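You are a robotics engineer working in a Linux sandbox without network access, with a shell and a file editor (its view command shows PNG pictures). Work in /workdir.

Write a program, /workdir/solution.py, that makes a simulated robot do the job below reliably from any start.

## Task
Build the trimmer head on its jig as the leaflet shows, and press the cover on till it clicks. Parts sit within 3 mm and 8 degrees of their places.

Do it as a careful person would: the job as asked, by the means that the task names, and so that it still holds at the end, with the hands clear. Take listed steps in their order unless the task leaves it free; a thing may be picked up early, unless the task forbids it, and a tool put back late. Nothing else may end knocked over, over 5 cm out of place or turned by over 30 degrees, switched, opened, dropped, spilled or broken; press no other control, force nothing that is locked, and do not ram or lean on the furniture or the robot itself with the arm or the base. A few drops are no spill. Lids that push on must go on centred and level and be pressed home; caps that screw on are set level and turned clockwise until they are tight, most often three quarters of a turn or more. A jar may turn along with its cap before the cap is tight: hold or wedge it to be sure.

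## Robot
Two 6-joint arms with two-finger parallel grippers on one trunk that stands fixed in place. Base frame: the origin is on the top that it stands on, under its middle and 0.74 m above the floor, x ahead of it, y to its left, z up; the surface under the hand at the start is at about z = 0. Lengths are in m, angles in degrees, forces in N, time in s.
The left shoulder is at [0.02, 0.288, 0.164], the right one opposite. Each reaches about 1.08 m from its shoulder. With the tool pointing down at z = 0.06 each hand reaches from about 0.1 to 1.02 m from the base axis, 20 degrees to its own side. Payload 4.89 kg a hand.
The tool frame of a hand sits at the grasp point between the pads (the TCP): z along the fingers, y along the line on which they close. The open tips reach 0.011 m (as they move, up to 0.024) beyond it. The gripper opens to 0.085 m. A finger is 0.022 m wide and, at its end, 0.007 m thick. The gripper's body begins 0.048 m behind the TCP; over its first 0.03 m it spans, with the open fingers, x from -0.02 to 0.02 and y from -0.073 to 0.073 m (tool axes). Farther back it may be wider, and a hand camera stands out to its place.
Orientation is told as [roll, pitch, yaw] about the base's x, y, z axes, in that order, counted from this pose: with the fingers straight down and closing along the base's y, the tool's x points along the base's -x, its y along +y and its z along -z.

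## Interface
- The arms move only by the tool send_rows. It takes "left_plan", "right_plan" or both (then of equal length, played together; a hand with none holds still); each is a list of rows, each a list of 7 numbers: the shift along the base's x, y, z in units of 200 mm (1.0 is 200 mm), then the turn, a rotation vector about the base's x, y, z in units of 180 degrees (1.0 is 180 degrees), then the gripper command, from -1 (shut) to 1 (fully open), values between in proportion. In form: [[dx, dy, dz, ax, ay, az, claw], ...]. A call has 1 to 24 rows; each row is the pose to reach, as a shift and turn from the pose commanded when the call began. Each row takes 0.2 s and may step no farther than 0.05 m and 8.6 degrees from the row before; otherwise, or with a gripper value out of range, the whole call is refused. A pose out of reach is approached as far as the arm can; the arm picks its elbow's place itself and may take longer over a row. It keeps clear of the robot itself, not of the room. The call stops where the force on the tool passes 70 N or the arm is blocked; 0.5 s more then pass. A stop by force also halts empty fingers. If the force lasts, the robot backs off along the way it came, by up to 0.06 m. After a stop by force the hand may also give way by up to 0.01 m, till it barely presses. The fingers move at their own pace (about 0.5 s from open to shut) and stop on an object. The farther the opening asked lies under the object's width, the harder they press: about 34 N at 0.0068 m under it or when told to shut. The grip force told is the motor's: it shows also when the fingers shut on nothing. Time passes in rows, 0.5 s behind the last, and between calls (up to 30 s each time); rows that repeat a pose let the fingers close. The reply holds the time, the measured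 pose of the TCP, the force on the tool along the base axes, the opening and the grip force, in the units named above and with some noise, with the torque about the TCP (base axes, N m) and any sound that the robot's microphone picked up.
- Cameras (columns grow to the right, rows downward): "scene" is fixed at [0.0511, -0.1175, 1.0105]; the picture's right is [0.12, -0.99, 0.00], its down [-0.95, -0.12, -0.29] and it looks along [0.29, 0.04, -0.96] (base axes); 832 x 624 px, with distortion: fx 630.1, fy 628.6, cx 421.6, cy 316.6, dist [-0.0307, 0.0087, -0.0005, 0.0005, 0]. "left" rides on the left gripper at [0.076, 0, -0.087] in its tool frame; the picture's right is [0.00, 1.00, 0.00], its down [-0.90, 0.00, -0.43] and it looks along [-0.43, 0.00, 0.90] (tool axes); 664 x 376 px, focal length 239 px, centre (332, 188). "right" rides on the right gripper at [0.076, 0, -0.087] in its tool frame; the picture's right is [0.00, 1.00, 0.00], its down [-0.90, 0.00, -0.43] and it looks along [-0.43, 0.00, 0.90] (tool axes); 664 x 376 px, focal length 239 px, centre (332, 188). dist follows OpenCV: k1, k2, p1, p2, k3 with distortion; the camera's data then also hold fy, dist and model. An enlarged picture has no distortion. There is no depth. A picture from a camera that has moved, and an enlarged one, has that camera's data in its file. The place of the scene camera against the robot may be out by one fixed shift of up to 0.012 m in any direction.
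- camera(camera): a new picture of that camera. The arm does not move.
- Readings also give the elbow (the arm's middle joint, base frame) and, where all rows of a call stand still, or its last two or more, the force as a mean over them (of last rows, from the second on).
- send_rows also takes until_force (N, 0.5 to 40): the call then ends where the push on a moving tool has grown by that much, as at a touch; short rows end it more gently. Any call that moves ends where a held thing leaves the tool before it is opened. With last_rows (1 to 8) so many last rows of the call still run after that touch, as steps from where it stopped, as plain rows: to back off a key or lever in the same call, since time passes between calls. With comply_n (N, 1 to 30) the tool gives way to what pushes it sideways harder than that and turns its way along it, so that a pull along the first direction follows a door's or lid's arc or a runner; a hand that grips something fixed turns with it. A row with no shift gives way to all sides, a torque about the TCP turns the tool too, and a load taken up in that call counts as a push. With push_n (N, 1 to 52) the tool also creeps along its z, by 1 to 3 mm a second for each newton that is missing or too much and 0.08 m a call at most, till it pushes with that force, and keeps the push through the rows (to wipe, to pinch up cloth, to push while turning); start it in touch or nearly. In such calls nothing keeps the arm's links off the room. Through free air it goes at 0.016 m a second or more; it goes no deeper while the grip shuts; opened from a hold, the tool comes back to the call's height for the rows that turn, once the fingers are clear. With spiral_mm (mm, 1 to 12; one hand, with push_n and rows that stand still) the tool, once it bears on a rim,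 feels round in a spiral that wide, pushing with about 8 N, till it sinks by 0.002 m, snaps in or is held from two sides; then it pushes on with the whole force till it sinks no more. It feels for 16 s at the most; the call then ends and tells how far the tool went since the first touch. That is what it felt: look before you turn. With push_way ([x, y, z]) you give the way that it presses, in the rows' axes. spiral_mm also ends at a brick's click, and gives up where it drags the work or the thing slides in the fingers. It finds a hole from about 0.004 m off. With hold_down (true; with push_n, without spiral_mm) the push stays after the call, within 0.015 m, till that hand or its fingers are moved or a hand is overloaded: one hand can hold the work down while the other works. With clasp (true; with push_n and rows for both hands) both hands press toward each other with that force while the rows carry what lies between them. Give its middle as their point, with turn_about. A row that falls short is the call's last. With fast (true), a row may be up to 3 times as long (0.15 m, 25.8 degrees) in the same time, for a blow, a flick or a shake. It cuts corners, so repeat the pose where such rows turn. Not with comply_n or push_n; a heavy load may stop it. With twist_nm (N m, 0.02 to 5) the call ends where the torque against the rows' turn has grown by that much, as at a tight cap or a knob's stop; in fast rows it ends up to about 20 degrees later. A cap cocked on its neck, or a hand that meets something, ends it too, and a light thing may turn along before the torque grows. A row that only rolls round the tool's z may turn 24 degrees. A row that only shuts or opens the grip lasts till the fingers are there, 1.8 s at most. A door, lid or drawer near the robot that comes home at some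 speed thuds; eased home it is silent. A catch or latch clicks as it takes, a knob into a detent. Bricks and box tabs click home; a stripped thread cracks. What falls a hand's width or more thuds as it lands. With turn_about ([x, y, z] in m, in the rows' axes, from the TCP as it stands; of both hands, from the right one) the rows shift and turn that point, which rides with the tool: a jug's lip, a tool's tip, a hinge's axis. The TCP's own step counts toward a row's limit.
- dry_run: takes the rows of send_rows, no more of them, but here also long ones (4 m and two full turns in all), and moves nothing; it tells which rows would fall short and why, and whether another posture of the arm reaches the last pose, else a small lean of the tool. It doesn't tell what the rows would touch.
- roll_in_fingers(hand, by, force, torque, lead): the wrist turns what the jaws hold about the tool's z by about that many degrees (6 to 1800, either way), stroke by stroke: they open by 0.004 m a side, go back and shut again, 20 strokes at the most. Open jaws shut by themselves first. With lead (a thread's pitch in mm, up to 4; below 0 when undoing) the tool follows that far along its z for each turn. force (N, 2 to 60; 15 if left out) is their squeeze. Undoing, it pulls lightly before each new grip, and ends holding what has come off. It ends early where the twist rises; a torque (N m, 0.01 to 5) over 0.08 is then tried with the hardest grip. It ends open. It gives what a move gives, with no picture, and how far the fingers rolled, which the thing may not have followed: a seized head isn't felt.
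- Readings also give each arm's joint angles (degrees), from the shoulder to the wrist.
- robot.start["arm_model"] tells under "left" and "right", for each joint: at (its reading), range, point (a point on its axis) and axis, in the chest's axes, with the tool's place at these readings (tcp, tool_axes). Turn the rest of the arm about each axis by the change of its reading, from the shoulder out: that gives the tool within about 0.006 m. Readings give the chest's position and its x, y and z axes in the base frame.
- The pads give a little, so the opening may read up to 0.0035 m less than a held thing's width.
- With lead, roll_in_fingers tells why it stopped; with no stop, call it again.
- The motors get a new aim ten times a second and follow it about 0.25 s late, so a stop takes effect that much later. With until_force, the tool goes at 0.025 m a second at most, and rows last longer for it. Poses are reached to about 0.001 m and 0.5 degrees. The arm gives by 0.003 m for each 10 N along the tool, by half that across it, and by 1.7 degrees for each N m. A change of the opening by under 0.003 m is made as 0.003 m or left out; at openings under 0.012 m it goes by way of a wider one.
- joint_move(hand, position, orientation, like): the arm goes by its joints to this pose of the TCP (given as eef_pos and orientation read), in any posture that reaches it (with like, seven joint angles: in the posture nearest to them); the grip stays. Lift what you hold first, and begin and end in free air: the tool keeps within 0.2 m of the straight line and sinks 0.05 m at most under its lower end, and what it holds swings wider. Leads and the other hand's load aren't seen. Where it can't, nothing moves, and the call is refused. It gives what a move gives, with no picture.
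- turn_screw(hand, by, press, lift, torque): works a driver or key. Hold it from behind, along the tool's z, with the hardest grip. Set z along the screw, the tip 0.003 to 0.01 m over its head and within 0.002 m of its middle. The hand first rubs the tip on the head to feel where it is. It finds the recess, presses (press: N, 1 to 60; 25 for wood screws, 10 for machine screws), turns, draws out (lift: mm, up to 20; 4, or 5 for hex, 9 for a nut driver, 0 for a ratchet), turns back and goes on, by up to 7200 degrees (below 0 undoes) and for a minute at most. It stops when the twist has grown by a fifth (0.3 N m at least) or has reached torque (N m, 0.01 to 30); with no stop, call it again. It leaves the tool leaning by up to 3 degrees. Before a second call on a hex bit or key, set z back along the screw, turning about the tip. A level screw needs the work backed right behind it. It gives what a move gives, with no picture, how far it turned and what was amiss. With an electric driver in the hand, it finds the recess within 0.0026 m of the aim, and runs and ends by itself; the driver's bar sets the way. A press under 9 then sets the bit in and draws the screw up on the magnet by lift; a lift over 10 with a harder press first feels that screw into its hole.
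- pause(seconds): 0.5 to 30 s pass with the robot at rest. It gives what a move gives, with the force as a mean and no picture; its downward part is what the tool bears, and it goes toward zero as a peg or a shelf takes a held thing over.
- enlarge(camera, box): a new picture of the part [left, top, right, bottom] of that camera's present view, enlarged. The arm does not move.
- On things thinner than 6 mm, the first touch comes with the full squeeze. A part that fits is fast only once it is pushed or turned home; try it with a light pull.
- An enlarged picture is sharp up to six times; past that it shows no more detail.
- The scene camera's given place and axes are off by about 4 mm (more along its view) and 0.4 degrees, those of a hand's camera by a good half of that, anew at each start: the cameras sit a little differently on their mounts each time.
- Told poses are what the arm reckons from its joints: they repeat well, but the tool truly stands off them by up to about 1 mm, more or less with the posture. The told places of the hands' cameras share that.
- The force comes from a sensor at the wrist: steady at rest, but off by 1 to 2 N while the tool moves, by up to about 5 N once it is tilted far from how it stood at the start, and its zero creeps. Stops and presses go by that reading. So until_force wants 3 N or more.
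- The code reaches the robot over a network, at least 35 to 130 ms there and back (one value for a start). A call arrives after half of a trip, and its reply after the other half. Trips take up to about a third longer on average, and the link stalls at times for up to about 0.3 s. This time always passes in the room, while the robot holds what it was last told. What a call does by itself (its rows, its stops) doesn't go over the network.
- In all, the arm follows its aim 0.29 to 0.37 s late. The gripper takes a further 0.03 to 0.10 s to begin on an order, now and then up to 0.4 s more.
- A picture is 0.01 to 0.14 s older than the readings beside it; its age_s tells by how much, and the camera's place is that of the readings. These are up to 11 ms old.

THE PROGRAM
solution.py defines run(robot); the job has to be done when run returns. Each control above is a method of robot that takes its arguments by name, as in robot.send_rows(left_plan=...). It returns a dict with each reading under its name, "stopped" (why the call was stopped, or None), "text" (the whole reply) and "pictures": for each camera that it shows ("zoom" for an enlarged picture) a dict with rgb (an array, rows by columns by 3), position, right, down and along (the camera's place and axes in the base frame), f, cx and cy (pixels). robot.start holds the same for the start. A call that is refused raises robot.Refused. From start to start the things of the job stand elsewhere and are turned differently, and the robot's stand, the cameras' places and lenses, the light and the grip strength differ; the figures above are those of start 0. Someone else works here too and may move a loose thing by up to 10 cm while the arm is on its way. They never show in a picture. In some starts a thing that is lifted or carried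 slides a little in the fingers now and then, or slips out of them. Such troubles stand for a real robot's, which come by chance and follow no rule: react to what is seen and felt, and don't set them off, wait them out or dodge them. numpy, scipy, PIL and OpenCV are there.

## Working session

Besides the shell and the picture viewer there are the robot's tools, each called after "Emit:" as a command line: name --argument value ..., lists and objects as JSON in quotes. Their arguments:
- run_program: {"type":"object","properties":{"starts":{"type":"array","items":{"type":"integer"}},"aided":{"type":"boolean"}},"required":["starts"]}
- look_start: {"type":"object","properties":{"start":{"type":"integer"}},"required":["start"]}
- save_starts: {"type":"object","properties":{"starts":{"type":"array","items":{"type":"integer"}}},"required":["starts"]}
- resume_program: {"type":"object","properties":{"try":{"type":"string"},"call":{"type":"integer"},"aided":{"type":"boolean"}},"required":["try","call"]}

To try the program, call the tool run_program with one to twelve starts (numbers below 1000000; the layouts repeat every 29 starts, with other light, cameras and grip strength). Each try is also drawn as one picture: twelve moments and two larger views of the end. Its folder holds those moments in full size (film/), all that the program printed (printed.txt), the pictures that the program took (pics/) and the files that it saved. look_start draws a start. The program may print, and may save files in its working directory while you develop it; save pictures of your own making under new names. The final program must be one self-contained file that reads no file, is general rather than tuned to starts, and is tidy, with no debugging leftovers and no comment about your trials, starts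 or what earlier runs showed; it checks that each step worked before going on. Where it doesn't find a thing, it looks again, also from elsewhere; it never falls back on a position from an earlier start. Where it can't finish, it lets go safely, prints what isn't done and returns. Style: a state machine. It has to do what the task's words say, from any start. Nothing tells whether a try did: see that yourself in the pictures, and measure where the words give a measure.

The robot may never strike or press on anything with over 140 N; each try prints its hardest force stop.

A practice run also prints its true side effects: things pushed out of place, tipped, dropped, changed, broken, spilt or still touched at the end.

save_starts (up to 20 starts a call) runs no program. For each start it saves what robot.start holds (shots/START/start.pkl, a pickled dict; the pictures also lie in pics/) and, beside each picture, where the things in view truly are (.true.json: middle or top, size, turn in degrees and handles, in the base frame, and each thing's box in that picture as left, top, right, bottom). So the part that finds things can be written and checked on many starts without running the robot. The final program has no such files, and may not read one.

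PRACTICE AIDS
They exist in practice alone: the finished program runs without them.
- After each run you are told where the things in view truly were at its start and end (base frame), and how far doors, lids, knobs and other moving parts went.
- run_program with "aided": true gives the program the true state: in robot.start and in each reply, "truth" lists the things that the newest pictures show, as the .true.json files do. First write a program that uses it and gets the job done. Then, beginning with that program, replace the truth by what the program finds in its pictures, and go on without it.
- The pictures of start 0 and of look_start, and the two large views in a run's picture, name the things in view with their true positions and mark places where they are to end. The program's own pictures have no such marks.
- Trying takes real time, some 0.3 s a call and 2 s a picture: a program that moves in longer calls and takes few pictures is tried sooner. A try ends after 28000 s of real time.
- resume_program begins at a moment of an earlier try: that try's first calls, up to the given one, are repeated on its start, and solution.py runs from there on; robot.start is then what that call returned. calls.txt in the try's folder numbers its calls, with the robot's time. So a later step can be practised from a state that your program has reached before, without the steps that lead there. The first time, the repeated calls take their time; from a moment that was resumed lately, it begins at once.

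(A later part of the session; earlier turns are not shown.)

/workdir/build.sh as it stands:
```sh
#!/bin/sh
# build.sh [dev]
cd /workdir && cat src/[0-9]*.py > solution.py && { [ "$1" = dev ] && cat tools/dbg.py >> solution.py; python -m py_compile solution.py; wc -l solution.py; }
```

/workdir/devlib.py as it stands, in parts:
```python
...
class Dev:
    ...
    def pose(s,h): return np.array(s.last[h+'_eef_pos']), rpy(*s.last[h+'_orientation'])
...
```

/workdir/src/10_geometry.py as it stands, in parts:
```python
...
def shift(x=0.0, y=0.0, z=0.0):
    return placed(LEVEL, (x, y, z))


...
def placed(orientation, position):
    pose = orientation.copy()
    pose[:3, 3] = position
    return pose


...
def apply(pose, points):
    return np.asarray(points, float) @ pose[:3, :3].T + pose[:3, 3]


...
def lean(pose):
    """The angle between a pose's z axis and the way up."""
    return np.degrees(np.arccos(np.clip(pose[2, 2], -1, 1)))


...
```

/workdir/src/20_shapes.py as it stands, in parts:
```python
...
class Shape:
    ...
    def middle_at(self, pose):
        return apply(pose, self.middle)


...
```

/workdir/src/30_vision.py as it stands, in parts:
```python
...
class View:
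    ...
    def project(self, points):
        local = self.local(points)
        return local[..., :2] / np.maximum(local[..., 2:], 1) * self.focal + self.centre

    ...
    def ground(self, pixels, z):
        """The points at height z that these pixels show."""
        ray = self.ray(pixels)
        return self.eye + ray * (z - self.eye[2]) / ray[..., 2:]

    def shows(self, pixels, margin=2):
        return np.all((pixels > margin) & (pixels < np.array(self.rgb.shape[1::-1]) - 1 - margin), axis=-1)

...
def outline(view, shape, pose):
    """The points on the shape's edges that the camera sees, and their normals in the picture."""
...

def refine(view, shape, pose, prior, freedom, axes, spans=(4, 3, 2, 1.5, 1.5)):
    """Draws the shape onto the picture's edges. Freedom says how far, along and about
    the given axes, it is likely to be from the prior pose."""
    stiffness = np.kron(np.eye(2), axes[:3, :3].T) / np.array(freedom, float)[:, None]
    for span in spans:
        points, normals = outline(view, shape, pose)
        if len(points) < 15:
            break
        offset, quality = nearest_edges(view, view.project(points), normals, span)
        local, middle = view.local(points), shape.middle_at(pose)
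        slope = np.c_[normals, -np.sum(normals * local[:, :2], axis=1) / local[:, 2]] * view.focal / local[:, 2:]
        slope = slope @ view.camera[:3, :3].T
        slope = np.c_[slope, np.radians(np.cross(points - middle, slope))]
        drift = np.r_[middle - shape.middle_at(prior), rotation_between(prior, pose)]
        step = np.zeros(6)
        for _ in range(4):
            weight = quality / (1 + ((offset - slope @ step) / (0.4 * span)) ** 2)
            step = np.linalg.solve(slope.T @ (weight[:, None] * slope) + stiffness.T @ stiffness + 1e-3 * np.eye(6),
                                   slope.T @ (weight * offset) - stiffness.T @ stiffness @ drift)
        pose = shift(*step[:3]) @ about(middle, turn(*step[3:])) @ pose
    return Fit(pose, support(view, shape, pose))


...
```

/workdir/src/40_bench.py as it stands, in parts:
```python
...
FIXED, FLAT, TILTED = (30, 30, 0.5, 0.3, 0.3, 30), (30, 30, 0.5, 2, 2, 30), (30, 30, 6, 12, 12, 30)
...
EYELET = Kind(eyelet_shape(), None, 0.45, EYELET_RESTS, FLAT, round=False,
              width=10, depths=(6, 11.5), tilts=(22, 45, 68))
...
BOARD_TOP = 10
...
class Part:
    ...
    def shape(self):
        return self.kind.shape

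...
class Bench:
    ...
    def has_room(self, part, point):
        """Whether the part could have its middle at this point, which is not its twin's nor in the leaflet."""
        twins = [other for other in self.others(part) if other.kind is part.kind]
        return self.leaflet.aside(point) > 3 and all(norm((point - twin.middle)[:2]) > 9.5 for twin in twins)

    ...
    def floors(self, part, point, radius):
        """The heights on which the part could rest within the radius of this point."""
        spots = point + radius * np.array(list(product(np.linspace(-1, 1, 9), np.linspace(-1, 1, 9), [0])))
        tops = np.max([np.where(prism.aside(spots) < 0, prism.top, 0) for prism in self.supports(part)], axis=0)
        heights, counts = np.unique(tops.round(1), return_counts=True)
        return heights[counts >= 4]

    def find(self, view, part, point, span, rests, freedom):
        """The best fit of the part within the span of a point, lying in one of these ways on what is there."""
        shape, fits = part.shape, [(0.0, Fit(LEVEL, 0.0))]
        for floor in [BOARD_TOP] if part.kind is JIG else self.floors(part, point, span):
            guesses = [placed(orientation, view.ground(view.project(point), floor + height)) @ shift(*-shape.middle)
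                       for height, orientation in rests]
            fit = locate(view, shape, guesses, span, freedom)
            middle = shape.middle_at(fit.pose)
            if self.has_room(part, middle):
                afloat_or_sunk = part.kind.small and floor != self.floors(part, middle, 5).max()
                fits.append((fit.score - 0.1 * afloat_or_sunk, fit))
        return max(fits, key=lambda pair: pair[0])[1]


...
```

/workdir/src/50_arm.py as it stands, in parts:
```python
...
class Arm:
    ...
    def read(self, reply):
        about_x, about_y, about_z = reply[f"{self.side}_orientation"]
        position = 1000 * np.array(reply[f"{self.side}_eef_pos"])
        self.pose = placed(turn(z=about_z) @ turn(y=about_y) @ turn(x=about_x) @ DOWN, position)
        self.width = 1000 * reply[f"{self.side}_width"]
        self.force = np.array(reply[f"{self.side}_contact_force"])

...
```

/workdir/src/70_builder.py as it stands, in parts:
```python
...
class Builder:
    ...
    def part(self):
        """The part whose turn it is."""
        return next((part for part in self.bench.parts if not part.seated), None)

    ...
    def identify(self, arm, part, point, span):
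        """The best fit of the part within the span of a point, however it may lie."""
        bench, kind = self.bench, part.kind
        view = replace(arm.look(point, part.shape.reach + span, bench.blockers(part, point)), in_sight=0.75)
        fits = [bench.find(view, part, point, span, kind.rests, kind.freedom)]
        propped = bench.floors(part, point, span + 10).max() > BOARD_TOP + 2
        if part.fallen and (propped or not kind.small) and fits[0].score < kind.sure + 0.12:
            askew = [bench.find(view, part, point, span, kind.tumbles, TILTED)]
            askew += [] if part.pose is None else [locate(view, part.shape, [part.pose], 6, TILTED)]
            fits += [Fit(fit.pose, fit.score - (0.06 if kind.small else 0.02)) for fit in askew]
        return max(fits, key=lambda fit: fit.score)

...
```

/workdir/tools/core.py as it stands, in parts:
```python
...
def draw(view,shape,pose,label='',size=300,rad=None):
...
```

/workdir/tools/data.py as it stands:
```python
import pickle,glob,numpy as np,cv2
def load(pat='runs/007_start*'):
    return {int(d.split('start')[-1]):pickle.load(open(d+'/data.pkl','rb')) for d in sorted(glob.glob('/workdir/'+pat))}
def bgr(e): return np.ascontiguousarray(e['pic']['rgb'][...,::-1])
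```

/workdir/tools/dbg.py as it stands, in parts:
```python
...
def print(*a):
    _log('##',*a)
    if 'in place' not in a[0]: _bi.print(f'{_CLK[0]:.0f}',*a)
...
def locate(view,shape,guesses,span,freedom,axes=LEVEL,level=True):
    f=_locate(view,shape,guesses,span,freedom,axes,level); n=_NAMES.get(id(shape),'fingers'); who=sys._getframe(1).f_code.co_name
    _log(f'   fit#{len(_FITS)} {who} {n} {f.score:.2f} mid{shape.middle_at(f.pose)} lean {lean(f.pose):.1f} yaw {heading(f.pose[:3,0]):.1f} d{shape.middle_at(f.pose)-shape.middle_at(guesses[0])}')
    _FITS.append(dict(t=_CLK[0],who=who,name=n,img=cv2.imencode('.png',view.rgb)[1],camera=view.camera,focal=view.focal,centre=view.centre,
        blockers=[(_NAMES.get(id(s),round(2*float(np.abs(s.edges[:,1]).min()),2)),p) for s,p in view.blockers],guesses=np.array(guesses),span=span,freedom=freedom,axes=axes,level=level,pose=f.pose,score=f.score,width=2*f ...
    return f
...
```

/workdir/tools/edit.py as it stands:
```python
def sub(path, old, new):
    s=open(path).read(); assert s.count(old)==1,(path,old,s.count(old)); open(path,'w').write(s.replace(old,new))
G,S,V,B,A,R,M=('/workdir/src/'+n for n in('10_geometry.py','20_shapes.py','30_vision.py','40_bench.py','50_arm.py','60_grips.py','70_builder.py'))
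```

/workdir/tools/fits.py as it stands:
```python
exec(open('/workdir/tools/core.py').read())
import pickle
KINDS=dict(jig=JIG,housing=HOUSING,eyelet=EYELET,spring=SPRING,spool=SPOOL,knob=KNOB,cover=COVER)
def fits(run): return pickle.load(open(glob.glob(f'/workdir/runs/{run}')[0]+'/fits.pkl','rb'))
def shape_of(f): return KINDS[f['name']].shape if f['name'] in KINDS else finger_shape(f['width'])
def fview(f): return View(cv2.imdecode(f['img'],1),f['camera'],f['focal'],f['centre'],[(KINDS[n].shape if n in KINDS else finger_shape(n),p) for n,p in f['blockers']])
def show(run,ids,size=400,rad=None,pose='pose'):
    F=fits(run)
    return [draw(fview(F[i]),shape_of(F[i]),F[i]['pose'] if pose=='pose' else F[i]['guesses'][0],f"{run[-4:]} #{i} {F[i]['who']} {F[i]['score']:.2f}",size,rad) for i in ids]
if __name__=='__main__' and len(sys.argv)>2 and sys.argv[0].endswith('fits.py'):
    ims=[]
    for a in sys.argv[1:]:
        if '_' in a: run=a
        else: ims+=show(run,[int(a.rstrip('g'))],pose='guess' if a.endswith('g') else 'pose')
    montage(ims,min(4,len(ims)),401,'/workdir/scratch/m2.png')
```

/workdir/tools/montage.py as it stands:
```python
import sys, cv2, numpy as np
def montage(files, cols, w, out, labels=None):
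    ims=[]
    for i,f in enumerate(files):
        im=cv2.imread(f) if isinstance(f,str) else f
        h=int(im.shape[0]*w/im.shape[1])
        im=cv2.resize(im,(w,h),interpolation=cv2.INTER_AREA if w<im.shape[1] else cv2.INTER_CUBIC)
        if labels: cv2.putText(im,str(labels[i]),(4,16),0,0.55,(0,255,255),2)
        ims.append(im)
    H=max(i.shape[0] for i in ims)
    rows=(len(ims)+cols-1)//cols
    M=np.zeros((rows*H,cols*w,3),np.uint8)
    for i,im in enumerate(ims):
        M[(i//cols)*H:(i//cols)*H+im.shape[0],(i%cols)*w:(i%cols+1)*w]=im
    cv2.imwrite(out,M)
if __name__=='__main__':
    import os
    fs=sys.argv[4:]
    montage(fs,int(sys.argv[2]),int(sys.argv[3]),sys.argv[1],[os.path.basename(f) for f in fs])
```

```bash
cd /workdir && cat tools/core.py && cat > scratch/falsefit.py <<'E'
exec(open('/workdir/tools/fits.py').read().split("if __name__")[0])
rows=[]
for d in sorted(glob.glob('/workdir/runs/0[12]*_start*')):
    run=d.split('/')[-1]
    if int(run[:3])<14 or not os.path.exists(d+'/fits.pkl'): continue
    try: F=fits(run)
    except Exception as e: continue
    for i,f in enumerate(F):
        if f['name'] in('eyelet','spring') and f['who'] in('find','identify') and f['score']>=KINDS[f['name']].sure-0.02:
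            v=fview(f); S=shape_of(f)
            pts,nrm=outline(v,S,f['pose'])
            if len(pts)<15: continue
            mid=S.middle_at(f['pose'])
            k=0.7 if f['name']=='eyelet' else 1
            px=np.rint(v.project(mid+(pts-mid)*k)).astype(int)
            c=v.rgb[px[:,1],px[:,0]].astype(float)+12
            br=np.median(np.log(c[:,2]/c[:,0]))
            rows.append((run,i,f['name'],f['score'],br,lean(f['pose']),mid))
pickle.dump(rows,open('/workdir/scratch/ff.pkl','wb'))
import collections
for n in('eyelet','spring'):
    b=np.array([r[4] for r in rows if r[2]==n]); print(n,len(b),np.percentile(b,[0,1,5,25,50,75,90,95,99,100]).round(2))
for r in rows:
    if r[4]>0.13: print(r[0],r[1],r[2],'%.2f %.2f %.0f'%r[3:6],r[6].round())
E
python scratch/falsefit.py | head -80
```

```text
import glob,sys
sys.path.insert(0,'/workdir/tools')
for _f in sorted(glob.glob('/workdir/src/[0-9]*.py')): exec(compile(open(_f).read(),_f,'exec'))
from data import load,bgr
from montage import montage
def tool_of(e):
    T=np.eye(4); T[:3,:3]=Rotation.from_euler('xyz',e['ori'],degrees=True).as_matrix()@np.diag([-1,1,-1]); T[:3,3]=np.array(e['pos'])*1000; return T
def view_of(e,cal=np.eye(4),fingers=True):
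    p=e['pic']; C=np.eye(4); C[:3,:3]=Rotation.from_matrix(np.array([p['right'],p['down'],p['along']]).T).as_matrix(); C[:3,3]=p['position']*1000
    return View(p['rgb'],C@cal,p['f'],np.array([p['cx'],p['cy']])-0.5,[(finger_shape(e['w']*1000),tool_of(e))] if fingers else [])
def draw(view,shape,pose,label='',size=300,rad=None):
    v=view.around(apply(pose,shape.middle),rad or shape.reach*1.25,99); k=size/max(v.rgb.shape[:2])
    im=cv2.resize((255*(v.rgb[...,::-1]/255.)**0.6).astype(np.uint8),None,fx=k,fy=k,interpolation=cv2.INTER_CUBIC)
    P,n=outline(v,shape,pose)
    if len(P):
        off,q=nearest_edges(v,v.project(P),n,1.5)
        for a,g in zip(v.project(P),q*np.exp(-(off/1.1)**2)): cv2.circle(im,tuple(int(round((x+.5)*k-.5)) for x in a),1,(0,255,0) if g>.4 else (0,0,255),-1)
    out=np.zeros((size+1,size+1,3),np.uint8); out[:im.shape[0],:im.shape[1]]=im
    cv2.putText(out,label,(3,14),0,0.45,(0,255,255),1); return out
def calib(e):
    v=view_of(e,fingers=False); T=tool_of(e); F=finger_shape(e['w']*1000)
    f=locate(v,F,[T@shift(z=z) for z in(-3,0,3)],8,(3,3,3,.25,.25,.25),T,level=False)
    return np.linalg.inv(v.camera)@T@np.linalg.inv(f.pose)@v.camera
np.set_printoptions(precision=2,suppress=True,linewidth=200)Traceback (most recent call last):
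  File "/workdir/scratch/falsefit.py", line 5, in <module>
    if int(run[:3])<14 or not os.path.exists(d+'/fits.pkl'): continue
                              ^^
NameError: name 'os' is not defined. Did you forget to import 'os'?
```

```bash
cd /workdir && sed -i '1i import os' scratch/falsefit.py && python scratch/falsefit.py | head -80
```

```text
eyelet 776 [-0.48 -0.44 -0.32 -0.16 -0.07 -0.01  0.04  0.41  0.54  0.6 ]
spring 294 [-0.32 -0.3  -0.26 -0.15 -0.07 -0.03 -0.01  0.    0.09  0.1 ]
014_start2 30 eyelet 0.49 0.26 93 [321. 107.  15.]
014_start3 54 eyelet 0.48 0.45 87 [325. 111.  80.]
014_start3 62 eyelet 0.49 0.53 94 [351. 104.  20.]
014_start3 67 eyelet 0.48 0.51 89 [367. 110.  20.]
014_start7 95 eyelet 0.49 0.49 87 [325. 112.  80.]
014_start7 139 eyelet 0.48 0.35 93 [321.  87.  48.]
015_start9 77 eyelet 0.49 0.33 78 [426.  20.  36.]
015_start9 123 eyelet 0.46 0.40 88 [ 542. -161.    5.]
015_start9 124 eyelet 0.47 0.40 88 [ 538. -161.   16.]
015_start9 132 eyelet 0.52 0.38 65 [ 545. -163.   10.]
015_start9 173 eyelet 0.43 0.52 63 [425. -45.  37.]
015_start9 175 eyelet 0.49 0.41 89 [ 543. -162.    5.]
015_start9 176 eyelet 0.50 0.40 88 [ 538. -161.   16.]
015_start9 177 eyelet 0.59 0.41 69 [ 544. -162.   11.]
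015_start9 178 eyelet 0.59 0.41 69 [ 541. -162.   17.]
015_start9 184 eyelet 0.52 0.37 65 [ 542. -163.   15.]
015_start9 227 eyelet 0.49 0.40 89 [ 543. -162.    5.]
015_start9 228 eyelet 0.48 0.40 89 [ 539. -162.   16.]
015_start9 229 eyelet 0.58 0.41 69 [ 544. -162.    9.]
015_start9 279 eyelet 0.49 0.40 88 [ 541. -161.    5.]
015_start9 280 eyelet 0.49 0.40 88 [ 537. -161.   16.]
015_start9 281 eyelet 0.60 0.41 69 [ 543. -162.   11.]
015_start9 335 eyelet 0.50 0.41 88 [ 542. -161.    5.]
015_start9 336 eyelet 0.50 0.41 88 [ 538. -161.   16.]
015_start9 413 eyelet 0.43 0.52 63 [425. -46.  36.]
015_start9 423 eyelet 0.48 0.41 88 [ 542. -161.    5.]
015_start9 424 eyelet 0.48 0.41 88 [ 538. -162.   16.]
015_start9 428 eyelet 0.44 0.37 66 [ 542. -112.   10.]
015_start9 473 eyelet 0.47 0.40 88 [ 541. -161.    5.]
015_start9 474 eyelet 0.48 0.40 88 [ 537. -161.   16.]
015_start9 477 eyelet 0.43 0.38 92 [ 543. -163.   10.]
021_start10 60 eyelet 0.50 0.49 63 [426. -48.  34.]
021_start10 63 eyelet 0.43 0.47 92 [327. -61.  48.]
021_start10 65 eyelet 0.54 0.46 76 [326. -59.  50.]
021_start10 79 eyelet 0.45 0.54 92 [320. -54.  32.]
021_start10 81 eyelet 0.56 0.53 72 [320. -53.  39.]
021_start10 85 eyelet 0.44 0.54 94 [320. -53.  32.]
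021_start10 87 eyelet 0.51 0.52 70 [321. -53.  35.]
021_start10 88 eyelet 0.52 0.52 70 [320. -52.  39.]
021_start10 91 eyelet 0.46 0.59 94 [319. -54.  32.]
021_start10 92 eyelet 0.47 0.58 66 [320. -56.  19.]
021_start10 93 eyelet 0.50 0.58 71 [315. -53.  35.]
021_start10 94 eyelet 0.52 0.58 69 [319. -52.  40.]
021_start10 98 eyelet 0.43 0.53 93 [320. -54.  32.]
021_start10 100 eyelet 0.55 0.53 70 [321. -53.  35.]
021_start10 101 eyelet 0.46 0.53 87 [320. -54.  32.]
021_start10 104 eyelet 0.43 0.54 94 [320. -53.  32.]
021_start10 106 eyelet 0.53 0.53 70 [321. -52.  36.]
021_start10 107 eyelet 0.53 0.53 70 [322. -52.  34.]
021_start10 112 eyelet 0.49 0.53 70 [322. -53.  33.]
021_start10 113 eyelet 0.49 0.53 70 [322. -53.  34.]
021_start10 142 eyelet 0.54 0.46 76 [326. -58.  51.]
021_start10 145 eyelet 0.51 0.49 64 [427. -46.  36.]
021_start10 153 eyelet 0.48 0.31 93 [320. -49.  16.]
021_start10 157 eyelet 0.64 0.33 63 [322. -47.  35.]
021_start10 158 eyelet 0.66 0.33 63 [323. -38.  52.]
021_start10 160 eyelet 0.44 0.60 95 [319. -53.  32.]
021_start10 162 eyelet 0.46 0.58 69 [320. -52.  37.]
021_start10 163 eyelet 0.46 0.60 84 [319. -53.  32.]
021_start10 198 eyelet 0.54 0.46 104 [326. -59.  51.]
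021_start10 199 eyelet 0.51 0.34 93 [321. -56.  20.]
021_start10 200 eyelet 0.50 0.33 93 [321. -47.  32.]
021_start10 201 eyelet 0.51 0.33 93 [322. -39.  48.]
021_start10 203 eyelet 0.64 0.33 63 [323. -46.  36.]
021_start10 204 eyelet 0.65 0.33 63 [323. -37.  53.]
021_start10 208 eyelet 0.47 0.53 70 [321. -52.  36.]
021_start10 236 eyelet 0.44 0.36 93 [326.  32.  52.]
021_start10 241 eyelet 0.55 0.50 64 [427. -46.  36.]
021_start10 250 eyelet 0.54 0.32 92 [323. -47.  32.]
021_start10 251 eyelet 0.54 0.32 92 [324. -39.  48.]
021_start10 253 eyelet 0.65 0.33 63 [322. -46.  36.]
021_start10 254 eyelet 0.66 0.33 63 [323. -39.  51.]
021_start10 258 eyelet 0.44 0.52 70 [322. -53.  33.]
```

```bash
cd /workdir && cat > scratch/ff2.py <<'E'
import pickle,numpy as np
rows=pickle.load(open('/workdir/scratch/ff.pkl','rb'))
print('near jig')
for r in rows:
    m=r[6]
    if abs(m[0]-375)<80 and abs(m[1])<80 and r[4]<0.25 and r[3]>0.5: print(r[0],r[1],r[2],'%.2f %.2f %.0f'%r[3:6],m.round())
print('low')
for r in rows:
    if r[4]<-0.36: print(r[0],r[1],r[2],'%.2f %.2f %.0f'%r[3:6],r[6].round())
E
python scratch/ff2.py | head -70
```

```text
near jig
014_start16 71 eyelet 0.56 -0.01 0 [355.  19.  53.]
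014_start16 73 eyelet 0.59 -0.10 1 [355.  20.  53.]
014_start16 76 eyelet 0.61 -0.10 0 [355.  20.  53.]
014_start16 79 eyelet 0.52 -0.07 2 [354.  21.  53.]
014_start16 82 eyelet 0.63 -0.10 0 [354.  21.  54.]
014_start16 85 eyelet 0.63 -0.10 1 [354.  21.  54.]
014_start16 88 eyelet 0.62 -0.10 1 [354.  21.  54.]
014_start16 91 eyelet 0.52 -0.07 2 [354.  20.  53.]
014_start16 94 eyelet 0.64 -0.10 1 [354.  21.  53.]
014_start16 97 eyelet 0.61 -0.10 1 [355.  21.  53.]
014_start2 92 spring 0.53 -0.19 2 [360.  34.  52.]
014_start3 105 eyelet 0.71 -0.12 91 [381.  26.  48.]
014_start3 108 eyelet 0.62 -0.15 92 [381.  26.  47.]
014_start3 111 eyelet 0.62 -0.14 92 [381.  26.  47.]
014_start3 114 eyelet 0.53 -0.12 92 [378.  28.  47.]
014_start3 117 eyelet 0.61 -0.15 92 [379.  27.  47.]
014_start3 120 eyelet 0.58 -0.15 92 [379.  27.  47.]
014_start3 123 eyelet 0.65 -0.15 91 [379.  27.  47.]
014_start3 126 eyelet 0.53 -0.11 92 [378.  27.  47.]
014_start3 129 eyelet 0.72 -0.16 90 [379.  26.  48.]
014_start3 132 eyelet 0.61 -0.15 91 [379.  27.  47.]
014_start5 54 spring 0.51 -0.12 1 [314. -12.  20.]
014_start5 57 spring 0.52 -0.10 0 [315.  -6.  36.]
014_start7 57 eyelet 0.52 0.03 89 [362.  72.  52.]
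014_start7 60 eyelet 0.50 -0.11 91 [360.  72.  52.]
014_start7 65 eyelet 0.50 0.03 89 [361.  79.  84.]
014_start7 101 eyelet 0.54 0.03 90 [362.  72.  52.]
014_start7 128 eyelet 0.52 0.03 87 [363.  69.  52.]
014_start7 135 eyelet 0.54 0.03 90 [363.  72.  52.]
014_start7 170 eyelet 0.50 0.03 90 [362.  72.  52.]
014_start7 178 eyelet 0.52 0.03 90 [362.  72.  52.]
014_start7 212 eyelet 0.53 0.03 90 [363.  72.  52.]
015_start0 84 eyelet 0.59 -0.01 72 [356.  22.  41.]
015_start0 85 eyelet 0.77 -0.01 72 [356.  24.  48.]
015_start0 86 eyelet 0.58 -0.10 90 [356.  26.  48.]
015_start0 90 eyelet 0.55 -0.10 90 [356.  26.  48.]
015_start0 93 eyelet 0.60 -0.13 67 [357.  25.  45.]
015_start0 97 eyelet 0.54 -0.04 90 [355.  25.  48.]
015_start0 99 eyelet 0.54 -0.04 90 [355.  25.  48.]
015_start0 100 eyelet 0.58 -0.06 67 [357.  25.  45.]
015_start16 70 eyelet 0.64 -0.06 1 [369. -23.  53.]
015_start16 72 eyelet 0.61 -0.07 1 [369. -23.  54.]
015_start2 65 eyelet 0.59 -0.09 2 [374.  69.  37.]
015_start2 66 eyelet 0.63 -0.10 0 [373.  74.  53.]
015_start2 67 eyelet 0.72 -0.17 0 [373.  73.  54.]
015_start20 66 eyelet 0.54 0.01 0 [358.  68.  53.]
015_start20 67 eyelet 0.64 0.02 9 [360.  68.  56.]
015_start20 68 eyelet 0.72 0.03 16 [359.  66.  56.]
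015_start20 69 eyelet 0.57 -0.06 0 [358.  67.  54.]
015_start20 128 spring 0.57 -0.01 14 [361.  78.  60.]
015_start20 129 spring 0.56 0.00 14 [361.  79.  62.]
015_start20 136 spring 0.52 -0.03 23 [352.  80.  81.]
015_start20 137 spring 0.52 -0.03 22 [351.  80.  82.]
015_start20 145 spring 0.54 -0.04 23 [352.  80.  80.]
015_start20 146 spring 0.53 -0.03 23 [352.  80.  80.]
015_start20 163 spring 0.52 -0.03 24 [352.  80.  80.]
015_start20 164 spring 0.51 -0.03 23 [351.  79.  81.]
015_start20 172 spring 0.52 -0.03 23 [352.  79.  81.]
015_start20 173 spring 0.52 -0.03 23 [352.  79.  81.]
015_start20 181 spring 0.52 -0.04 23 [352.  80.  80.]
015_start20 182 spring 0.52 -0.03 24 [352.  80.  79.]
015_start20 190 spring 0.51 -0.07 23 [352.  79.  81.]
015_start21 56 spring 0.54 -0.16 1 [340. -62.  36.]
015_start3 65 eyelet 0.53 -0.06 5 [380.  66.  68.]
015_start3 85 eyelet 0.61 -0.08 0 [382.  74.  53.]
015_start3 86 eyelet 0.65 -0.14 0 [381.  74.  54.]
015_start9 72 eyelet 0.51 -0.30 69 [404.  79.  35.]
015_start9 314 eyelet 0.65 -0.04 1 [375.  38.  71.]
019_start157 34 spring 0.54 -0.11 1 [321. -56.  20.]
```

```bash
cd /workdir && cp -r src old/src_021 && cat > scratch/e.py <<'E'
exec(open('/workdir/tools/edit.py').read())
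sub(V,'''def refine(view''','''def looks_blue(view, shape, pose):
    """Whether the picture is blue, like the jig, where the body of the shape would be."""
    pixels = view.project(apply(pose, shape.middle + 0.7 * (shape.edges[:, :3] - shape.middle)))
    columns, rows = np.rint(pixels[view.shows(pixels)]).astype(int).T
    red, _, blue = view.rgb[rows, columns].T + 12.0
    return np.sum(blue > 1.22 * red) > len(pixels) / 2


def refine(view''')
sub(B,'''            if self.has_room(part, middle):
''','''            if self.has_room(part, middle) and not (part.kind is EYELET and looks_blue(view, shape, fit.pose)):
''')
sub(M,'''        propped = bench.floors(part, point, span + 10).max() > BOARD_TOP + 2
''','''        floors = bench.floors(part, point, span + 10)
        propped = len(floors) > 1 or floors[0] > BOARD_TOP + 2
''')
E
python scratch/e.py && cat > scratch/ff3.py <<'E'
import os
exec(open('/workdir/tools/fits.py').read().split("if __name__")[0])
rows=pickle.load(open('/workdir/scratch/ff.pkl','rb'))
cache={}; n=[0,0,0,0]
for r in rows:
    if r[2]!='eyelet': continue
    if r[0] not in cache: cache={r[0]:fits(r[0])}
    f=cache[r[0]][r[1]]
    b=bool(looks_blue(fview(f),shape_of(f),f['pose'])); n[2*(r[4]>0.13)+b]+=1
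    if b!=(r[4]>0.13): print(r)
print(n)
F=fits('021_start10'); f=F[32]; v=replace(fview(f),in_sight=0.75); S=EYELET.shape
ims=[]
for floor in(0,10):
    p=np.array([245,118,20.])
    g=[placed(o,v.ground(v.project(p),floor+h))@shift(*-S.middle) for h,o in EYELET.tumbles]
    fit=locate(v,S,g,16,TILTED); print(fit.score,S.middle_at(fit.pose),lean(fit.pose),fit.pose[:3,:3])
    ims.append(draw(v,S,fit.pose,f'{fit.score:.2f}',400))
montage(ims,2,401,'/workdir/scratch/m2.png')
E
python scratch/ff3.py
```

```text
('014_start2', 30, 'eyelet', 0.4857535637332266, np.float64(0.2559333741372007), np.float64(92.847129140509), array([320.56, 106.94,  15.5 ]))
('015_start9', 77, 'eyelet', 0.4861014931343056, np.float64(0.3319025409311476), np.float64(77.94072037376294), array([425.91,  20.49,  35.6 ]))
[703, 0, 2, 71]
0.7612258080306149 [245.6  118.34  12.22] 72.53907408834729 [[-0.42 -0.63  0.65]
 [-0.   -0.72 -0.7 ]
 [ 0.91 -0.3   0.3 ]]
0.7586051344195777 [245.75 118.45  13.06] 72.449183558259 [[-0.43 -0.63  0.65]
 [-0.   -0.72 -0.7 ]
 [ 0.91 -0.3   0.3 ]]
```

View /workdir/scratch/m2.png

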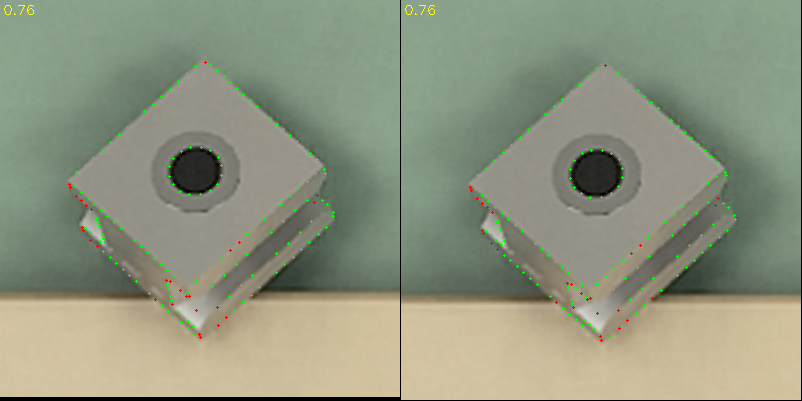

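```bash
cd /workdir && cat tools/resume.py && sed -n 76,100p runs/021_start10/log.txt | cut -c1-220 && awk '{print}' runs/021_start10/calls.txt | sed -n 95,135p | cut -c1-140
```

```text
# ---- dev only: takes up a resumed try with some parts already seated
_init=Builder.__init__
def _init2(self,robot):
    s0=_pk.load(open('/workdir/shots/0/start.pkl','rb'))
    robot.start.setdefault('arm_model',s0['arm_model'])
    _init(self,robot); b=self.bench; b.jig.pose=shift(*JIG_AT,10)
    for p in b.parts[:SEATED]: p.pose=p.seat; p.seated=True
    b.parts[SEATED].fallen=True
Builder.__init__=_init2
  66.7 ## the housing is in place
  66.7 INSPECT first eyelet left cpu 15
  68.8    l n6  at [245.6  89.1  96.1] rv[-0.1  0.2  0.2] err[0.1 0.1 0.1] w 85.3 F[-0.2 -0.1  0.2]  
  68.8    fit#27 find eyelet 0.80 mid[246.3  88.6  11.6] lean 0.1 yaw 153.3 d[ 0.8 -0.4  0.6]
  68.8    fit#28 find eyelet 0.45 mid[242.7  89.   20.8] lean 1.5 yaw 153.5 d[ 1.7 -0.  -0.4]
  68.8 GRASP first eyelet left cpu 16
  68.8    grips [(2.6, 'FIT', 30, '[246.3  88.6  36.6] rv[ 0.  -0.  63.3]'), (3.8, 'FIT', 30, '[246.3  88.6  36.6] rv[   0.     0.  -116.7]')]
  72.6    l n2  at [245.6  89.1  96. ] rv[-0.1  0.2  0.2] err[ 0.1  0.1 -0. ] w 30.0 F[-0.1 -0.2  0.1]  
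  75.5    l n11  at [246.1  89.1  83.8] rv[-0.1  0.3 63.1] err[-0.2  0.5  0. ] w 30.0 F[-0.2 -0.8  1.2]  
  75.5    fit#29 track eyelet 0.73 mid[246.1  88.4  12.1] lean 0.4 yaw 153.2 d[-0.2 -0.2  0.4]
  76.5    l n1  at [246.   88.3  83.7] rv[-0.1  0.3 63. ] err[-0.1 -0.1 -0.1] w 30.0 F[-0.7 -0.3  0.8]  
  79.5    l n12 {'until_force': 6} at [246.2  88.5  37.1] rv[ 0.  -0.2 63.4] err[0.1 0.1 0. ] w 30.0 F[-0.9 -0.3  0.7]  
  79.5    fit#30 track eyelet 0.70 mid[246.1  88.3  12.1] lean 0.1 yaw 153.1 d[-0.1 -0.1 -0. ]
  80.9    l n2  at [246.2  88.5  37.2] rv[ 0.  -0.2 63.4] err[0.1 0.1 0.1] w 10.0 F[-0.6 -0.5  0.5]  
  80.9 INSERT first eyelet left cpu 17
  82.2    l n3  at [246.2  88.3 125.6] rv[-0.1 -0.3 63.4] err[ 0.1 -0.1  0.1] w 10.0 F[-0.3 -0.4 -0.2]  
  82.2 ## insert: DROP first eyelet 0.43
  82.2 RECOVER first eyelet left cpu 17
  84.7    l n1  at [318.2  63.2 125.3] rv[-0.2 -0.3 28.3] err[-0.4  0.1 -0.1] w 21.6 F[-0.4 -0.9  0.2]  
  84.7 SEARCH first eyelet left cpu 17
  87.5    l n10  at [394.5 191.  420.9] rv[ 0.  10.9  0. ] err[ 0.1  0.2 -0.2] w 21.6 F[-1.  -0.8  0.1]  
  89.7    l n2  at [394.5 191.  420.9] rv[ 0.  10.9  0. ] err[ 0.1  0.1 -0.2] w 85.3 F[-0.7 -0.8  0.2]  
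  92.1    r n8  at [ 392.2 -191.1  422.6] rv[-0.  11.   0.2] err[ 0.4 -0.2 -0.1] w 85.3 F[-0.1 -0.3 -0.2]  
  92.1    fit#31 find eyelet 0.38 mid[242.8 117.6   5.5] lean 90.3 yaw 171.3 d[-0.4  0.5 -5.5]
  92.1    fit#32 find eyelet 0.44 mid[244.4 119.1  15.7] lean 91.2 yaw -162.6 d[-0.7  0.6 -5.5]
95 103.0 s enlarge
96 103.5 s enlarge
97 108.9 s enlarge
98 110.1 s enlarge
99 111.2 s enlarge
100 116.5 s enlarge
101 127.9 s enlarge
102 139.7 s enlarge
103 162.9 s enlarge
104 187.6 s send_rows
105 190.3 s send_rows
106 190.4 s enlarge
107 195.8 s dry_run
108 197.2 s send_rows
109 199.3 s send_rows
110 199.3 s enlarge
111 200.3 s send_rows
112 202.4 s send_rows
113 203.7 s send_rows
114 203.7 s enlarge
115 209.7 s dry_run
116 211.2 s send_rows
117 213.3 s send_rows
118 213.3 s enlarge
119 214.2 s send_rows
120 217.3 s send_rows
121 220.9 s send_rows
122 220.9 s enlarge
123 227.1 s dry_run
124 228.3 s send_rows
125 231.8 s send_rows
126 233.1 s send_rows
127 233.1 s enlarge
128 234.1 s send_rows
129 236.9 s send_rows
130 237.0 s enlarge
131 237.9 s send_rows
132 238.8 s send_rows
133 242.7 s send_rows
134 245.8 s send_rows
135 247.5 s send_rows
```

```bash
cd /workdir && sed -n 60,90p runs/021_start10/calls.txt | cut -c1-140; grep -n "track jig" runs/021_start10/log.txt | head -2; ./build.sh dev; cat tools/resume.py >> solution.py; echo "JIG_AT=(375,0); SEATED=1" >> solution.py
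```

```text
60 58.3 s enlarge
61 59.2 s send_rows
62 61.7 s send_rows
63 63.0 s send_rows
64 64.0 s send_rows
65 65.2 s send_rows
66 66.7 s send_rows
67 66.8 s enlarge
68 68.8 s send_rows
69 68.8 s enlarge
70 71.1 s dry_run
71 72.6 s send_rows
72 75.5 s send_rows
73 75.5 s enlarge
74 76.5 s send_rows
75 79.5 s send_rows
76 79.6 s enlarge
77 80.9 s send_rows
78 82.2 s send_rows
79 83.9 s send_rows
80 84.7 s send_rows
81 84.8 s dry_run
82 87.5 s send_rows
83 89.7 s send_rows
84 89.8 s dry_run
85 92.1 s send_rows
86 92.1 s enlarge
87 92.2 s enlarge
88 92.5 s enlarge
89 93.5 s enlarge
90 94.7 s enlarge
66:  57.6    fit#25 track jig 0.66 mid[375.3  -0.5  28.7] lean 0.1 yaw 0.0 d[ 0.1 -0.4  0.1]
1478 solution.py
```

Emit:
resume_program --try "021_start10" --call 83

```text
start 10: the program ran to its end; ended at 782 s after 474 calls; force stops 0; side effects: none; picture: runs/022_start10/film.png
truly, at the start (base frame, m): head housing middle [0.41, 0.155, 0.03], turned -90.0 degrees; line eyelet middle [0.246, 0.089, 0.011], turned -27.0 degrees; line eyelet middle [0.448, 0.243, 0.021], turned -115.0 degrees; feed spring middle [0.269, -0.002, 0.02], turned -12.0 degrees; wound spool middle [0.446, -0.134, 0.028], turned 28.0 degrees; bump knob middle [0.321, -0.273, 0.025], turned 58.0 degrees; head cover middle [0.509, -0.279, 0.02], turned -177.0 degrees; head leaflet middle [0.636, 0.014, 0.133], turned -87.0 degrees; head jig middle [0.375, 0.0, 0.029], turned -90.0 degrees; head kit board middle [0.375, 0.0, 0.009], turned -90.0 degrees
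truly, at the end (base frame, m): head housing middle [0.375, -0.001, 0.058], turned -90.0 degrees; line eyelet middle [0.245, 0.118, 0.011], turned 0.0 degrees; line eyelet middle [0.376, 0.043, 0.063], turned -90.0 degrees; feed spring middle [0.269, -0.002, 0.02], turned -12.0 degrees; wound spool middle [0.446, -0.134, 0.028], turned 28.0 degrees; bump knob middle [0.321, -0.273, 0.025], turned 58.0 degrees; head cover middle [0.509, -0.279, 0.02], turned -177.0 degrees; towel middle [0.338, 0.554, 0.022], its own corners [[0.307, 0.636, 0.003], [0.23, 0.559, 0.008], [0.449, 0.498, 0.003], [0.395, 0.624, 0.021]], 25% lying open
95 leaflet 538 -0.04
182 inspect: the second eyelet is not where it was
258 inspect: the second eyelet is not where it was
340 inspect: the second eyelet is not where it was
413 inspect: the second eyelet is not where it was
489 inspect: the second eyelet is not where it was
570 inspect: the second eyelet is not where it was
612 inspect: the second eyelet is not where it was
649 inspect: the second eyelet is not where it was
728 inspect: the second eyelet is not where it was
778 inspect: the second eyelet is not where it was
782 not done: second eyelet, spring, spool, knob, cover
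```

```bash
cd /workdir && grep -n -v " n[0-9]* .* at " runs/022_start10/log.txt | awk '!/fit#/ || $5>=0.4 || $6>=0.4' | cut -c1-160 | sed -n 1,110p
```

```text
1:   0.0 RISE first eyelet left cpu 1
4:  91.6 SEARCH first eyelet left cpu 1
6:  92.9    fit#0 calibrate fingers 0.89 mid[395.  190.9 421.9] lean 169.0 yaw -180.0 d[ 0.1  2.2 -4.8]
8:  95.2    fit#1 calibrate fingers 0.88 mid[ 391.4 -190.8  422.6] lean 169.2 yaw -179.8 d[-2.3 -1.  -3.2]
9:  95.2 ## leaflet 538 -0.04
10:  95.2    fit#2 find spool 0.73 mid[ 448.1 -135.4   27.5] lean 0.2 yaw -0.0 d[ 1.3 -0.1 -0.5]
11:  95.2    fit#3 find knob 0.78 mid[ 322.6 -274.    25.5] lean 0.3 yaw 0.0 d[-1.4 -0.3  0.5]
12:  95.2    fit#4 find cover 0.67 mid[ 511.9 -281.3   18.5] lean 7.6 yaw 0.0 d[-25.5  -6.3   5.5]
13:  95.2    fit#5 find spring 0.52 mid[267.8  -6.9  10.1] lean 1.4 yaw -62.0 d[1.4 3.2 0.1]
14:  95.2    fit#6 find spring 0.54 mid[269.2  -3.3  20. ] lean 1.5 yaw 1.8 d[ 1.4  2.9 -0. ]
15:  95.2    fit#7 find eyelet 0.80 mid[448.5 242.7  21.1] lean 0.3 yaw 65.5 d[-1.4 -1.7  0.1]
16:  95.2    fit#8 find eyelet 0.38 mid[243.9 116.9   5.4] lean 89.7 yaw 57.2 d[-0.1 -0.  -5.6]
17:  95.2    fit#9 find eyelet 0.46 mid[244.6 118.8  15.5] lean 91.1 yaw -158.2 d[-1.2  0.5 -5.5]
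18:  95.2    fit#10 find eyelet 0.29 mid[246.9 107.8   5.4] lean 97.3 yaw 168.3 d[  0.7 -10.9  -5.6]
19:  95.2    fit#11 find eyelet 0.33 mid[248.4 101.4  15.4] lean 98.3 yaw -176.3 d[  0.4 -11.3  -5.6]
20:  95.2    fit#12 find eyelet 0.32 mid[485.2  52.9   5.4] lean 93.0 yaw -131.8 d[  2.1 -10.2  -5.6]
21:  95.2    fit#13 find eyelet 0.31 mid[486.2  54.9  15.4] lean 85.0 yaw -25.1 d[  6.1 -10.7  -5.6]
22:  95.2    fit#14 find eyelet 0.35 mid[480.3  25.1  21. ] lean 2.3 yaw -0.1 d[16.1  3.2  0. ]
23:  95.2    fit#15 find eyelet 0.28 mid[488.2 -15.4   5.4] lean 89.1 yaw 46.8 d[ 5.1 -7.8 -5.6]
24:  95.2    fit#16 find eyelet 0.24 mid[486.5  -4.2  15.4] lean 89.5 yaw 30.7 d[ 6.3 -0.4 -5.6]
25:  95.2    fit#17 find eyelet 0.26 mid[480.6 -35.8  20. ] lean 89.9 yaw 0.0 d[ 16.4 -14.4  -1. ]
26:  95.2    fit#18 find eyelet 0.27 mid[486.7 -55.4   5.4] lean 88.0 yaw 146.1 d[ 1.2  8.  -5.6]
27:  95.2    fit#19 find eyelet 0.29 mid[483.5 -56.7  15.3] lean 82.4 yaw 124.9 d[ 1.   9.1 -5.7]
28:  95.2    fit#20 find eyelet 0.11 mid[ 118.2 -388.5    5.4] lean 89.6 yaw 60.5 d[ 2.3  2.1 -5.6]
29:  95.2    fit#21 find eyelet 0.28 mid[489.5  22.5   5.4] lean 90.3 yaw -98.1 d[  3.7 -10.3  -5.6]
30:  95.2    fit#22 find eyelet 0.36 mid[480.4  25.1  21. ] lean 2.5 yaw -0.2 d[ -2.4 -10.7   0. ]
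31:  95.2    fit#23 find eyelet 0.28 mid[270.4  -2.1  20. ] lean 89.2 yaw 108.8 d[ -7.2 -16.1  -1. ]
32:  95.2    fit#24 find eyelet 0.33 mid[275.5 -10.8  40.3] lean 90.1 yaw 112.2 d[ -4.6 -16.5  -1. ]
33:  95.2    fit#25 find eyelet 0.29 mid[485.  -12.3  11. ] lean 1.5 yaw 0.2 d[-0.5  1.5 -0. ]
34:  95.2    fit#26 find eyelet 0.28 mid[482.4 -15.6  20. ] lean 88.5 yaw -0.7 d[-0.2  1.6 -1. ]
35:  95.2    fit#27 find eyelet 0.29 mid[273.2  -7.7  21.1] lean 1.1 yaw 112.2 d[-3.4 14.1  0.1]
36:  95.2    fit#28 find eyelet 0.28 mid[274.9 -13.5  40.4] lean 89.4 yaw 93.0 d[-4.1 15.2 -0.9]
37:  95.2 INSPECT first eyelet left cpu 16
40: 115.8    fit#29 find eyelet 0.83 mid[448.8 242.9  21.5] lean 0.3 yaw 65.4 d[0.2 0.2 0.5]
41: 115.8 GRASP first eyelet left cpu 16
42: 115.8    grips [(0.1, 'FIT', 30, '[448.8 242.9  41. ] rv[ -0.   -0.  -24.6]'), (1.1, 'FIT', 30, '[448.8 242.9  46.5] rv[ -0.   -0.  -24.6]')]
45: 120.9    fit#30 track eyelet 0.69 mid[448.2 242.9  21.7] lean 0.4 yaw 65.5 d[-0.6  0.   0.2]
48: 124.7    fit#31 track eyelet 0.75 mid[448.3 242.9  21.8] lean 0.3 yaw 65.4 d[0.  0.  0.1]
50: 126.3 INSERT first eyelet left cpu 17
53: 130.3    fit#32 sight_load eyelet 0.75 mid[374.6  44.2  99.6] lean 0.1 yaw 90.1 d[ 0.1  0.  -3.3]
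54: 130.3    load first eyelet taken [ 0.1  0.  19.8] slid [-0.   0.   0.1] turned [0. 0. 0.]
55: 130.3    fit#33 track housing 0.60 mid[375.2  -0.7  58.6] lean 0.2 yaw 89.9 d[ 0.2 -0.7  0.6]
58: 134.6 RELEASE first eyelet left cpu 18
61: 136.7 CHECK first eyelet left cpu 18
64: 139.6    fit#34 track eyelet 0.71 mid[375.5  42.9  64. ] lean 0.3 yaw 90.2 d[0.2 0.1 0.9]
65: 139.6 ## the first eyelet is in place
66: 139.6 SEARCH second eyelet left cpu 18
69: 144.6    fit#35 find eyelet 0.42 mid[242.3 117.7   5.4] lean 89.1 yaw 114.7 d[-1.6  0.4 -5.6]
70: 144.6    fit#36 find eyelet 0.46 mid[246.3 119.8  15.3] lean 100.1 yaw -144.5 d[ 0.7  1.  -5.7]
71: 144.6    fit#37 find eyelet 0.27 mid[247.4 107.7   5.4] lean 95.5 yaw 179.8 d[  1.5 -11.6  -5.6]
72: 144.6    fit#38 find eyelet 0.26 mid[248.9 102.   15.4] lean 95.6 yaw -178.2 d[  1.2 -11.2  -5.6]
73: 144.6    fit#39 find eyelet 0.30 mid[485.3  53.5   5.4] lean 91.1 yaw -159.3 d[ 1.5 -9.2 -5.6]
74: 144.6    fit#40 find eyelet 0.30 mid[482.2  55.8  15.3] lean 92.0 yaw -158.8 d[ 1.3 -9.4 -5.7]
75: 144.6    fit#41 find eyelet 0.26 mid[487.1 -54.7   5.4] lean 87.3 yaw 142.3 d[ 1.1  8.2 -5.6]
76: 144.6    fit#42 find eyelet 0.24 mid[484.  -57.4  15.3] lean 88.5 yaw 165.1 d[ 0.9  8.1 -5.7]
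77: 144.6    fit#43 find eyelet 0.35 mid[480.5  25.4  21. ] lean 2.4 yaw -0.3 d[15.9  4.9  0. ]
78: 144.6    fit#44 find eyelet 0.39 mid[488.6 -10.1   5.4] lean 77.6 yaw -2.5 d[ 5.3 -7.4 -5.6]
79: 144.6    fit#45 find eyelet 0.30 mid[480.5  14.2  21. ] lean 2.2 yaw -0.4 d[ 0.1 13.1  0. ]
80: 144.6    fit#46 find eyelet 0.26 mid[480.8 -35.6  20. ] lean 89.6 yaw -0.1 d[ 16.5 -14.1  -1. ]
81: 144.6    fit#47 find eyelet 0.26 mid[272.9  -2.6  19.9] lean 90.2 yaw 111.5 d[ -7.2 -15.4  -1.1]
82: 144.6    fit#48 find eyelet 0.31 mid[276.4 -11.4  40.3] lean 89.9 yaw 112.1 d[ -5.9 -16.   -1. ]
83: 144.6    fit#49 find eyelet 0.42 mid[ 107.4 -390.8   11. ] lean 0.1 yaw 32.8 d[-5.2 -1.7  0. ]
84: 144.6    fit#50 find eyelet 0.31 mid[485.2 -41.7   5.4] lean 88.8 yaw 158.8 d[ -4.7 -10.8  -5.6]
85: 144.6    fit#51 find eyelet 0.27 mid[480.8 -35.6  20. ] lean 89.8 yaw -0.2 d[-6.1 -9.  -1. ]
86: 144.6    fit#52 find eyelet 0.14 mid[382.6  64.9  15.4] lean 90.0 yaw -172.4 d[ 0.2 -0.7 -5.6]
87: 144.6    fit#53 find eyelet 0.00 mid[381.2  57.2  36. ] lean 90.0 yaw 90.0 d[ 0.4 -0.1 -1. ]
88: 144.6    fit#54 find eyelet 0.27 mid[485.9 -11.7  10.1] lean 88.3 yaw -1.0 d[-0.1  1.4 -0.9]
89: 144.6    fit#55 find eyelet 0.30 mid[483.  -15.1  20. ] lean 88.6 yaw -0.9 d[-0.1  1.6 -1. ]
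92: 160.8    fit#56 find eyelet 0.24 mid[243.9 116.1   5.4] lean 87.7 yaw 163.8 d[ 8.2 -2.5 -5.6]
93: 160.8    fit#57 find eyelet 0.27 mid[245.3 120.   15.5] lean 86.3 yaw 35.6 d[ 5.3 -1.  -5.5]
94: 160.8    fit#58 find eyelet 0.52 mid[487.   51.3   5.3] lean 85.8 yaw -2.3 d[  3.3 -10.7  -5.7]
95: 160.8    fit#59 find eyelet 0.45 mid[486.2  54.9  15.4] lean 86.0 yaw -5.1 d[  3.4 -10.7  -5.6]
96: 160.8    fit#60 find eyelet 0.57 mid[486.   13.5   5.2] lean 88.9 yaw 13.2 d[ 2.3 -4.9 -5.8]
97: 160.8    fit#61 find eyelet 0.51 mid[485.2  22.3  15.3] lean 88.7 yaw 18.2 d[ 2.5 -0.6 -5.7]
98: 160.8    fit#62 find eyelet 0.57 mid[486.9 -23.    5.3] lean 85.7 yaw -12.2 d[  3.3 -17.3  -5.7]
99: 160.8    fit#63 find eyelet 0.49 mid[486.2 -17.6  15.2] lean 86.0 yaw 6.2 d[  3.4 -16.9  -5.8]
100: 160.8    fit#64 find eyelet 0.27 mid[262.6 -11.8  10. ] lean 91.7 yaw 51.2 d[ 5.4 14.1 -1. ]
101: 160.8    fit#65 find eyelet 0.24 mid[267.9  -6.3  20. ] lean 91.8 yaw 37.9 d[ 6.9 14.1 -1. ]
102: 160.8    fit#66 find eyelet 0.27 mid[276.3   5.4  40.3] lean 91.5 yaw 53.7 d[ 7.4 14.8 -1. ]
103: 160.8    fit#67 find eyelet 0.10 mid[371.8  75.   20. ] lean 91.2 yaw 90.9 d[ -1.5 -16.3  -1. ]
104: 160.8    fit#68 find eyelet 0.48 mid[489.2 -52.7   5.3] lean 85.8 yaw -0.3 d[ 3.7  9.3 -5.7]
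105: 160.8    fit#69 find eyelet 0.46 mid[488.4 -56.3  15.3] lean 85.8 yaw 3.1 d[ 3.9  9.4 -5.7]
106: 160.8    fit#70 find eyelet 0.57 mid[486.9 -23.1   5.3] lean 85.6 yaw -10.3 d[ 3.3  6.7 -5.7]
107: 160.8    fit#71 find eyelet 0.50 mid[486.2 -17.6  15.2] lean 86.0 yaw 7.9 d[ 3.5  6.6 -5.8]
108: 160.8    fit#72 find eyelet 0.24 mid[270.6   0.2  20.9] lean 1.4 yaw 124.5 d[ -4.5 -14.7  -0.1]
109: 160.8    fit#73 find eyelet 0.28 mid[280.6 -11.4  40.3] lean 91.6 yaw 126.7 d[ -1.8 -15.4  -1. ]
110: 160.8    fit#74 find eyelet 0.06 mid[371.2  73.6  15.4] lean 90.4 yaw -175.4 d[ 7.6  3.  -5.6]
111: 160.8    fit#75 find eyelet 0.00 mid[373.4  62.6  31.4] lean 90.0 yaw 0.0 d[ 7.2  2.6 -5.6]
112: 160.8    fit#76 find eyelet 0.27 mid[271.3  -2.7  15.4] lean 90.7 yaw 152.9 d[-12.7  14.2  -5.6]
113: 160.8    fit#77 find eyelet 0.28 mid[283.3 -14.9  40.3] lean 90.8 yaw 127.9 d[-7.5 11.4 -1. ]
114: 160.8    fit#78 find eyelet 0.48 mid[489.4 -17.5   5.4] lean 85.8 yaw -30.2 d[ 3.9 -7.2 -5.6]
115: 160.8    fit#79 find eyelet 0.50 mid[488.6 -21.8  15.4] lean 85.9 yaw -27.4 d[ 4.1 -6.8 -5.6]
116: 160.8 INSPECT second eyelet left cpu 46
119: 181.7    fit#80 find eyelet 0.46 mid[484.9  15.2  10. ] lean 91.5 yaw 0.5 d[-2.3 -7.1 -1. ]
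120: 181.7    fit#81 find eyelet 0.43 mid[480.6  15.   19.7] lean 91.4 yaw 0.5 d[-2.  -7.3 -1.3]
121: 181.7 ## inspect: the second eyelet is not where it was
122: 181.7 RECOVER second eyelet left cpu 47
124: 184.0 SEARCH second eyelet left cpu 47
127: 189.3    fit#82 find eyelet 0.41 mid[243.5 117.9   5.5] lean 90.4 yaw 172.6 d[-0.3  0.6 -5.5]
128: 189.3    fit#83 find eyelet 0.46 mid[245.  119.4  15.5] lean 90.6 yaw -178.6 d[-0.6  0.7 -5.5]
129: 189.3    fit#84 find eyelet 0.33 mid[246.7 107.4   5.4] lean 98.2 yaw -178.7 d[  0.8 -12.3  -5.6]
130: 189.3    fit#85 find eyelet 0.33 mid[248.2 102.1  15.4] lean 98.4 yaw -178.1 d[  0.5 -11.6  -5.6]
131: 189.3    fit#86 find eyelet 0.29 mid[485.5  53.9   5.3] lean 90.3 yaw -173.6 d[ 0.4 -9.4 -5.7]
132: 189.3    fit#87 find eyelet 0.27 mid[482.4  56.2  15.3] lean 91.2 yaw -165.9 d[ 0.2 -9.6 -5.7]
133: 189.3    fit#88 find eyelet 0.28 mid[486.7 -54.9   5.3] lean 88.2 yaw 152.9 d[ 0.6  8.1 -5.7]
134: 189.3    fit#89 find eyelet 0.25 mid[483.6 -57.4  15.3] lean 88.5 yaw 163.5 d[ 0.4  8.2 -5.7]
135: 189.3    fit#90 find eyelet 0.31 mid[483.8 -12.8  10. ] lean 93.0 yaw 1.4 d[-1.3 -6.6 -1. ]
136: 189.3    fit#91 find eyelet 0.30 mid[486.8  -3.6  15.3] lean 90.4 yaw -135.4 d[ 4.7 -1.3 -5.7]
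137: 189.3    fit#92 find eyelet 0.34 mid[483.9  15.8  10. ] lean 92.8 yaw 0.9 d[ 0.2 -3.  -1. ]
138: 189.3    fit#93 find eyelet 0.34 mid[480.6  25.7  21. ] lean 2.2 yaw -0.4 d[-0.2  3.5  0. ]
```

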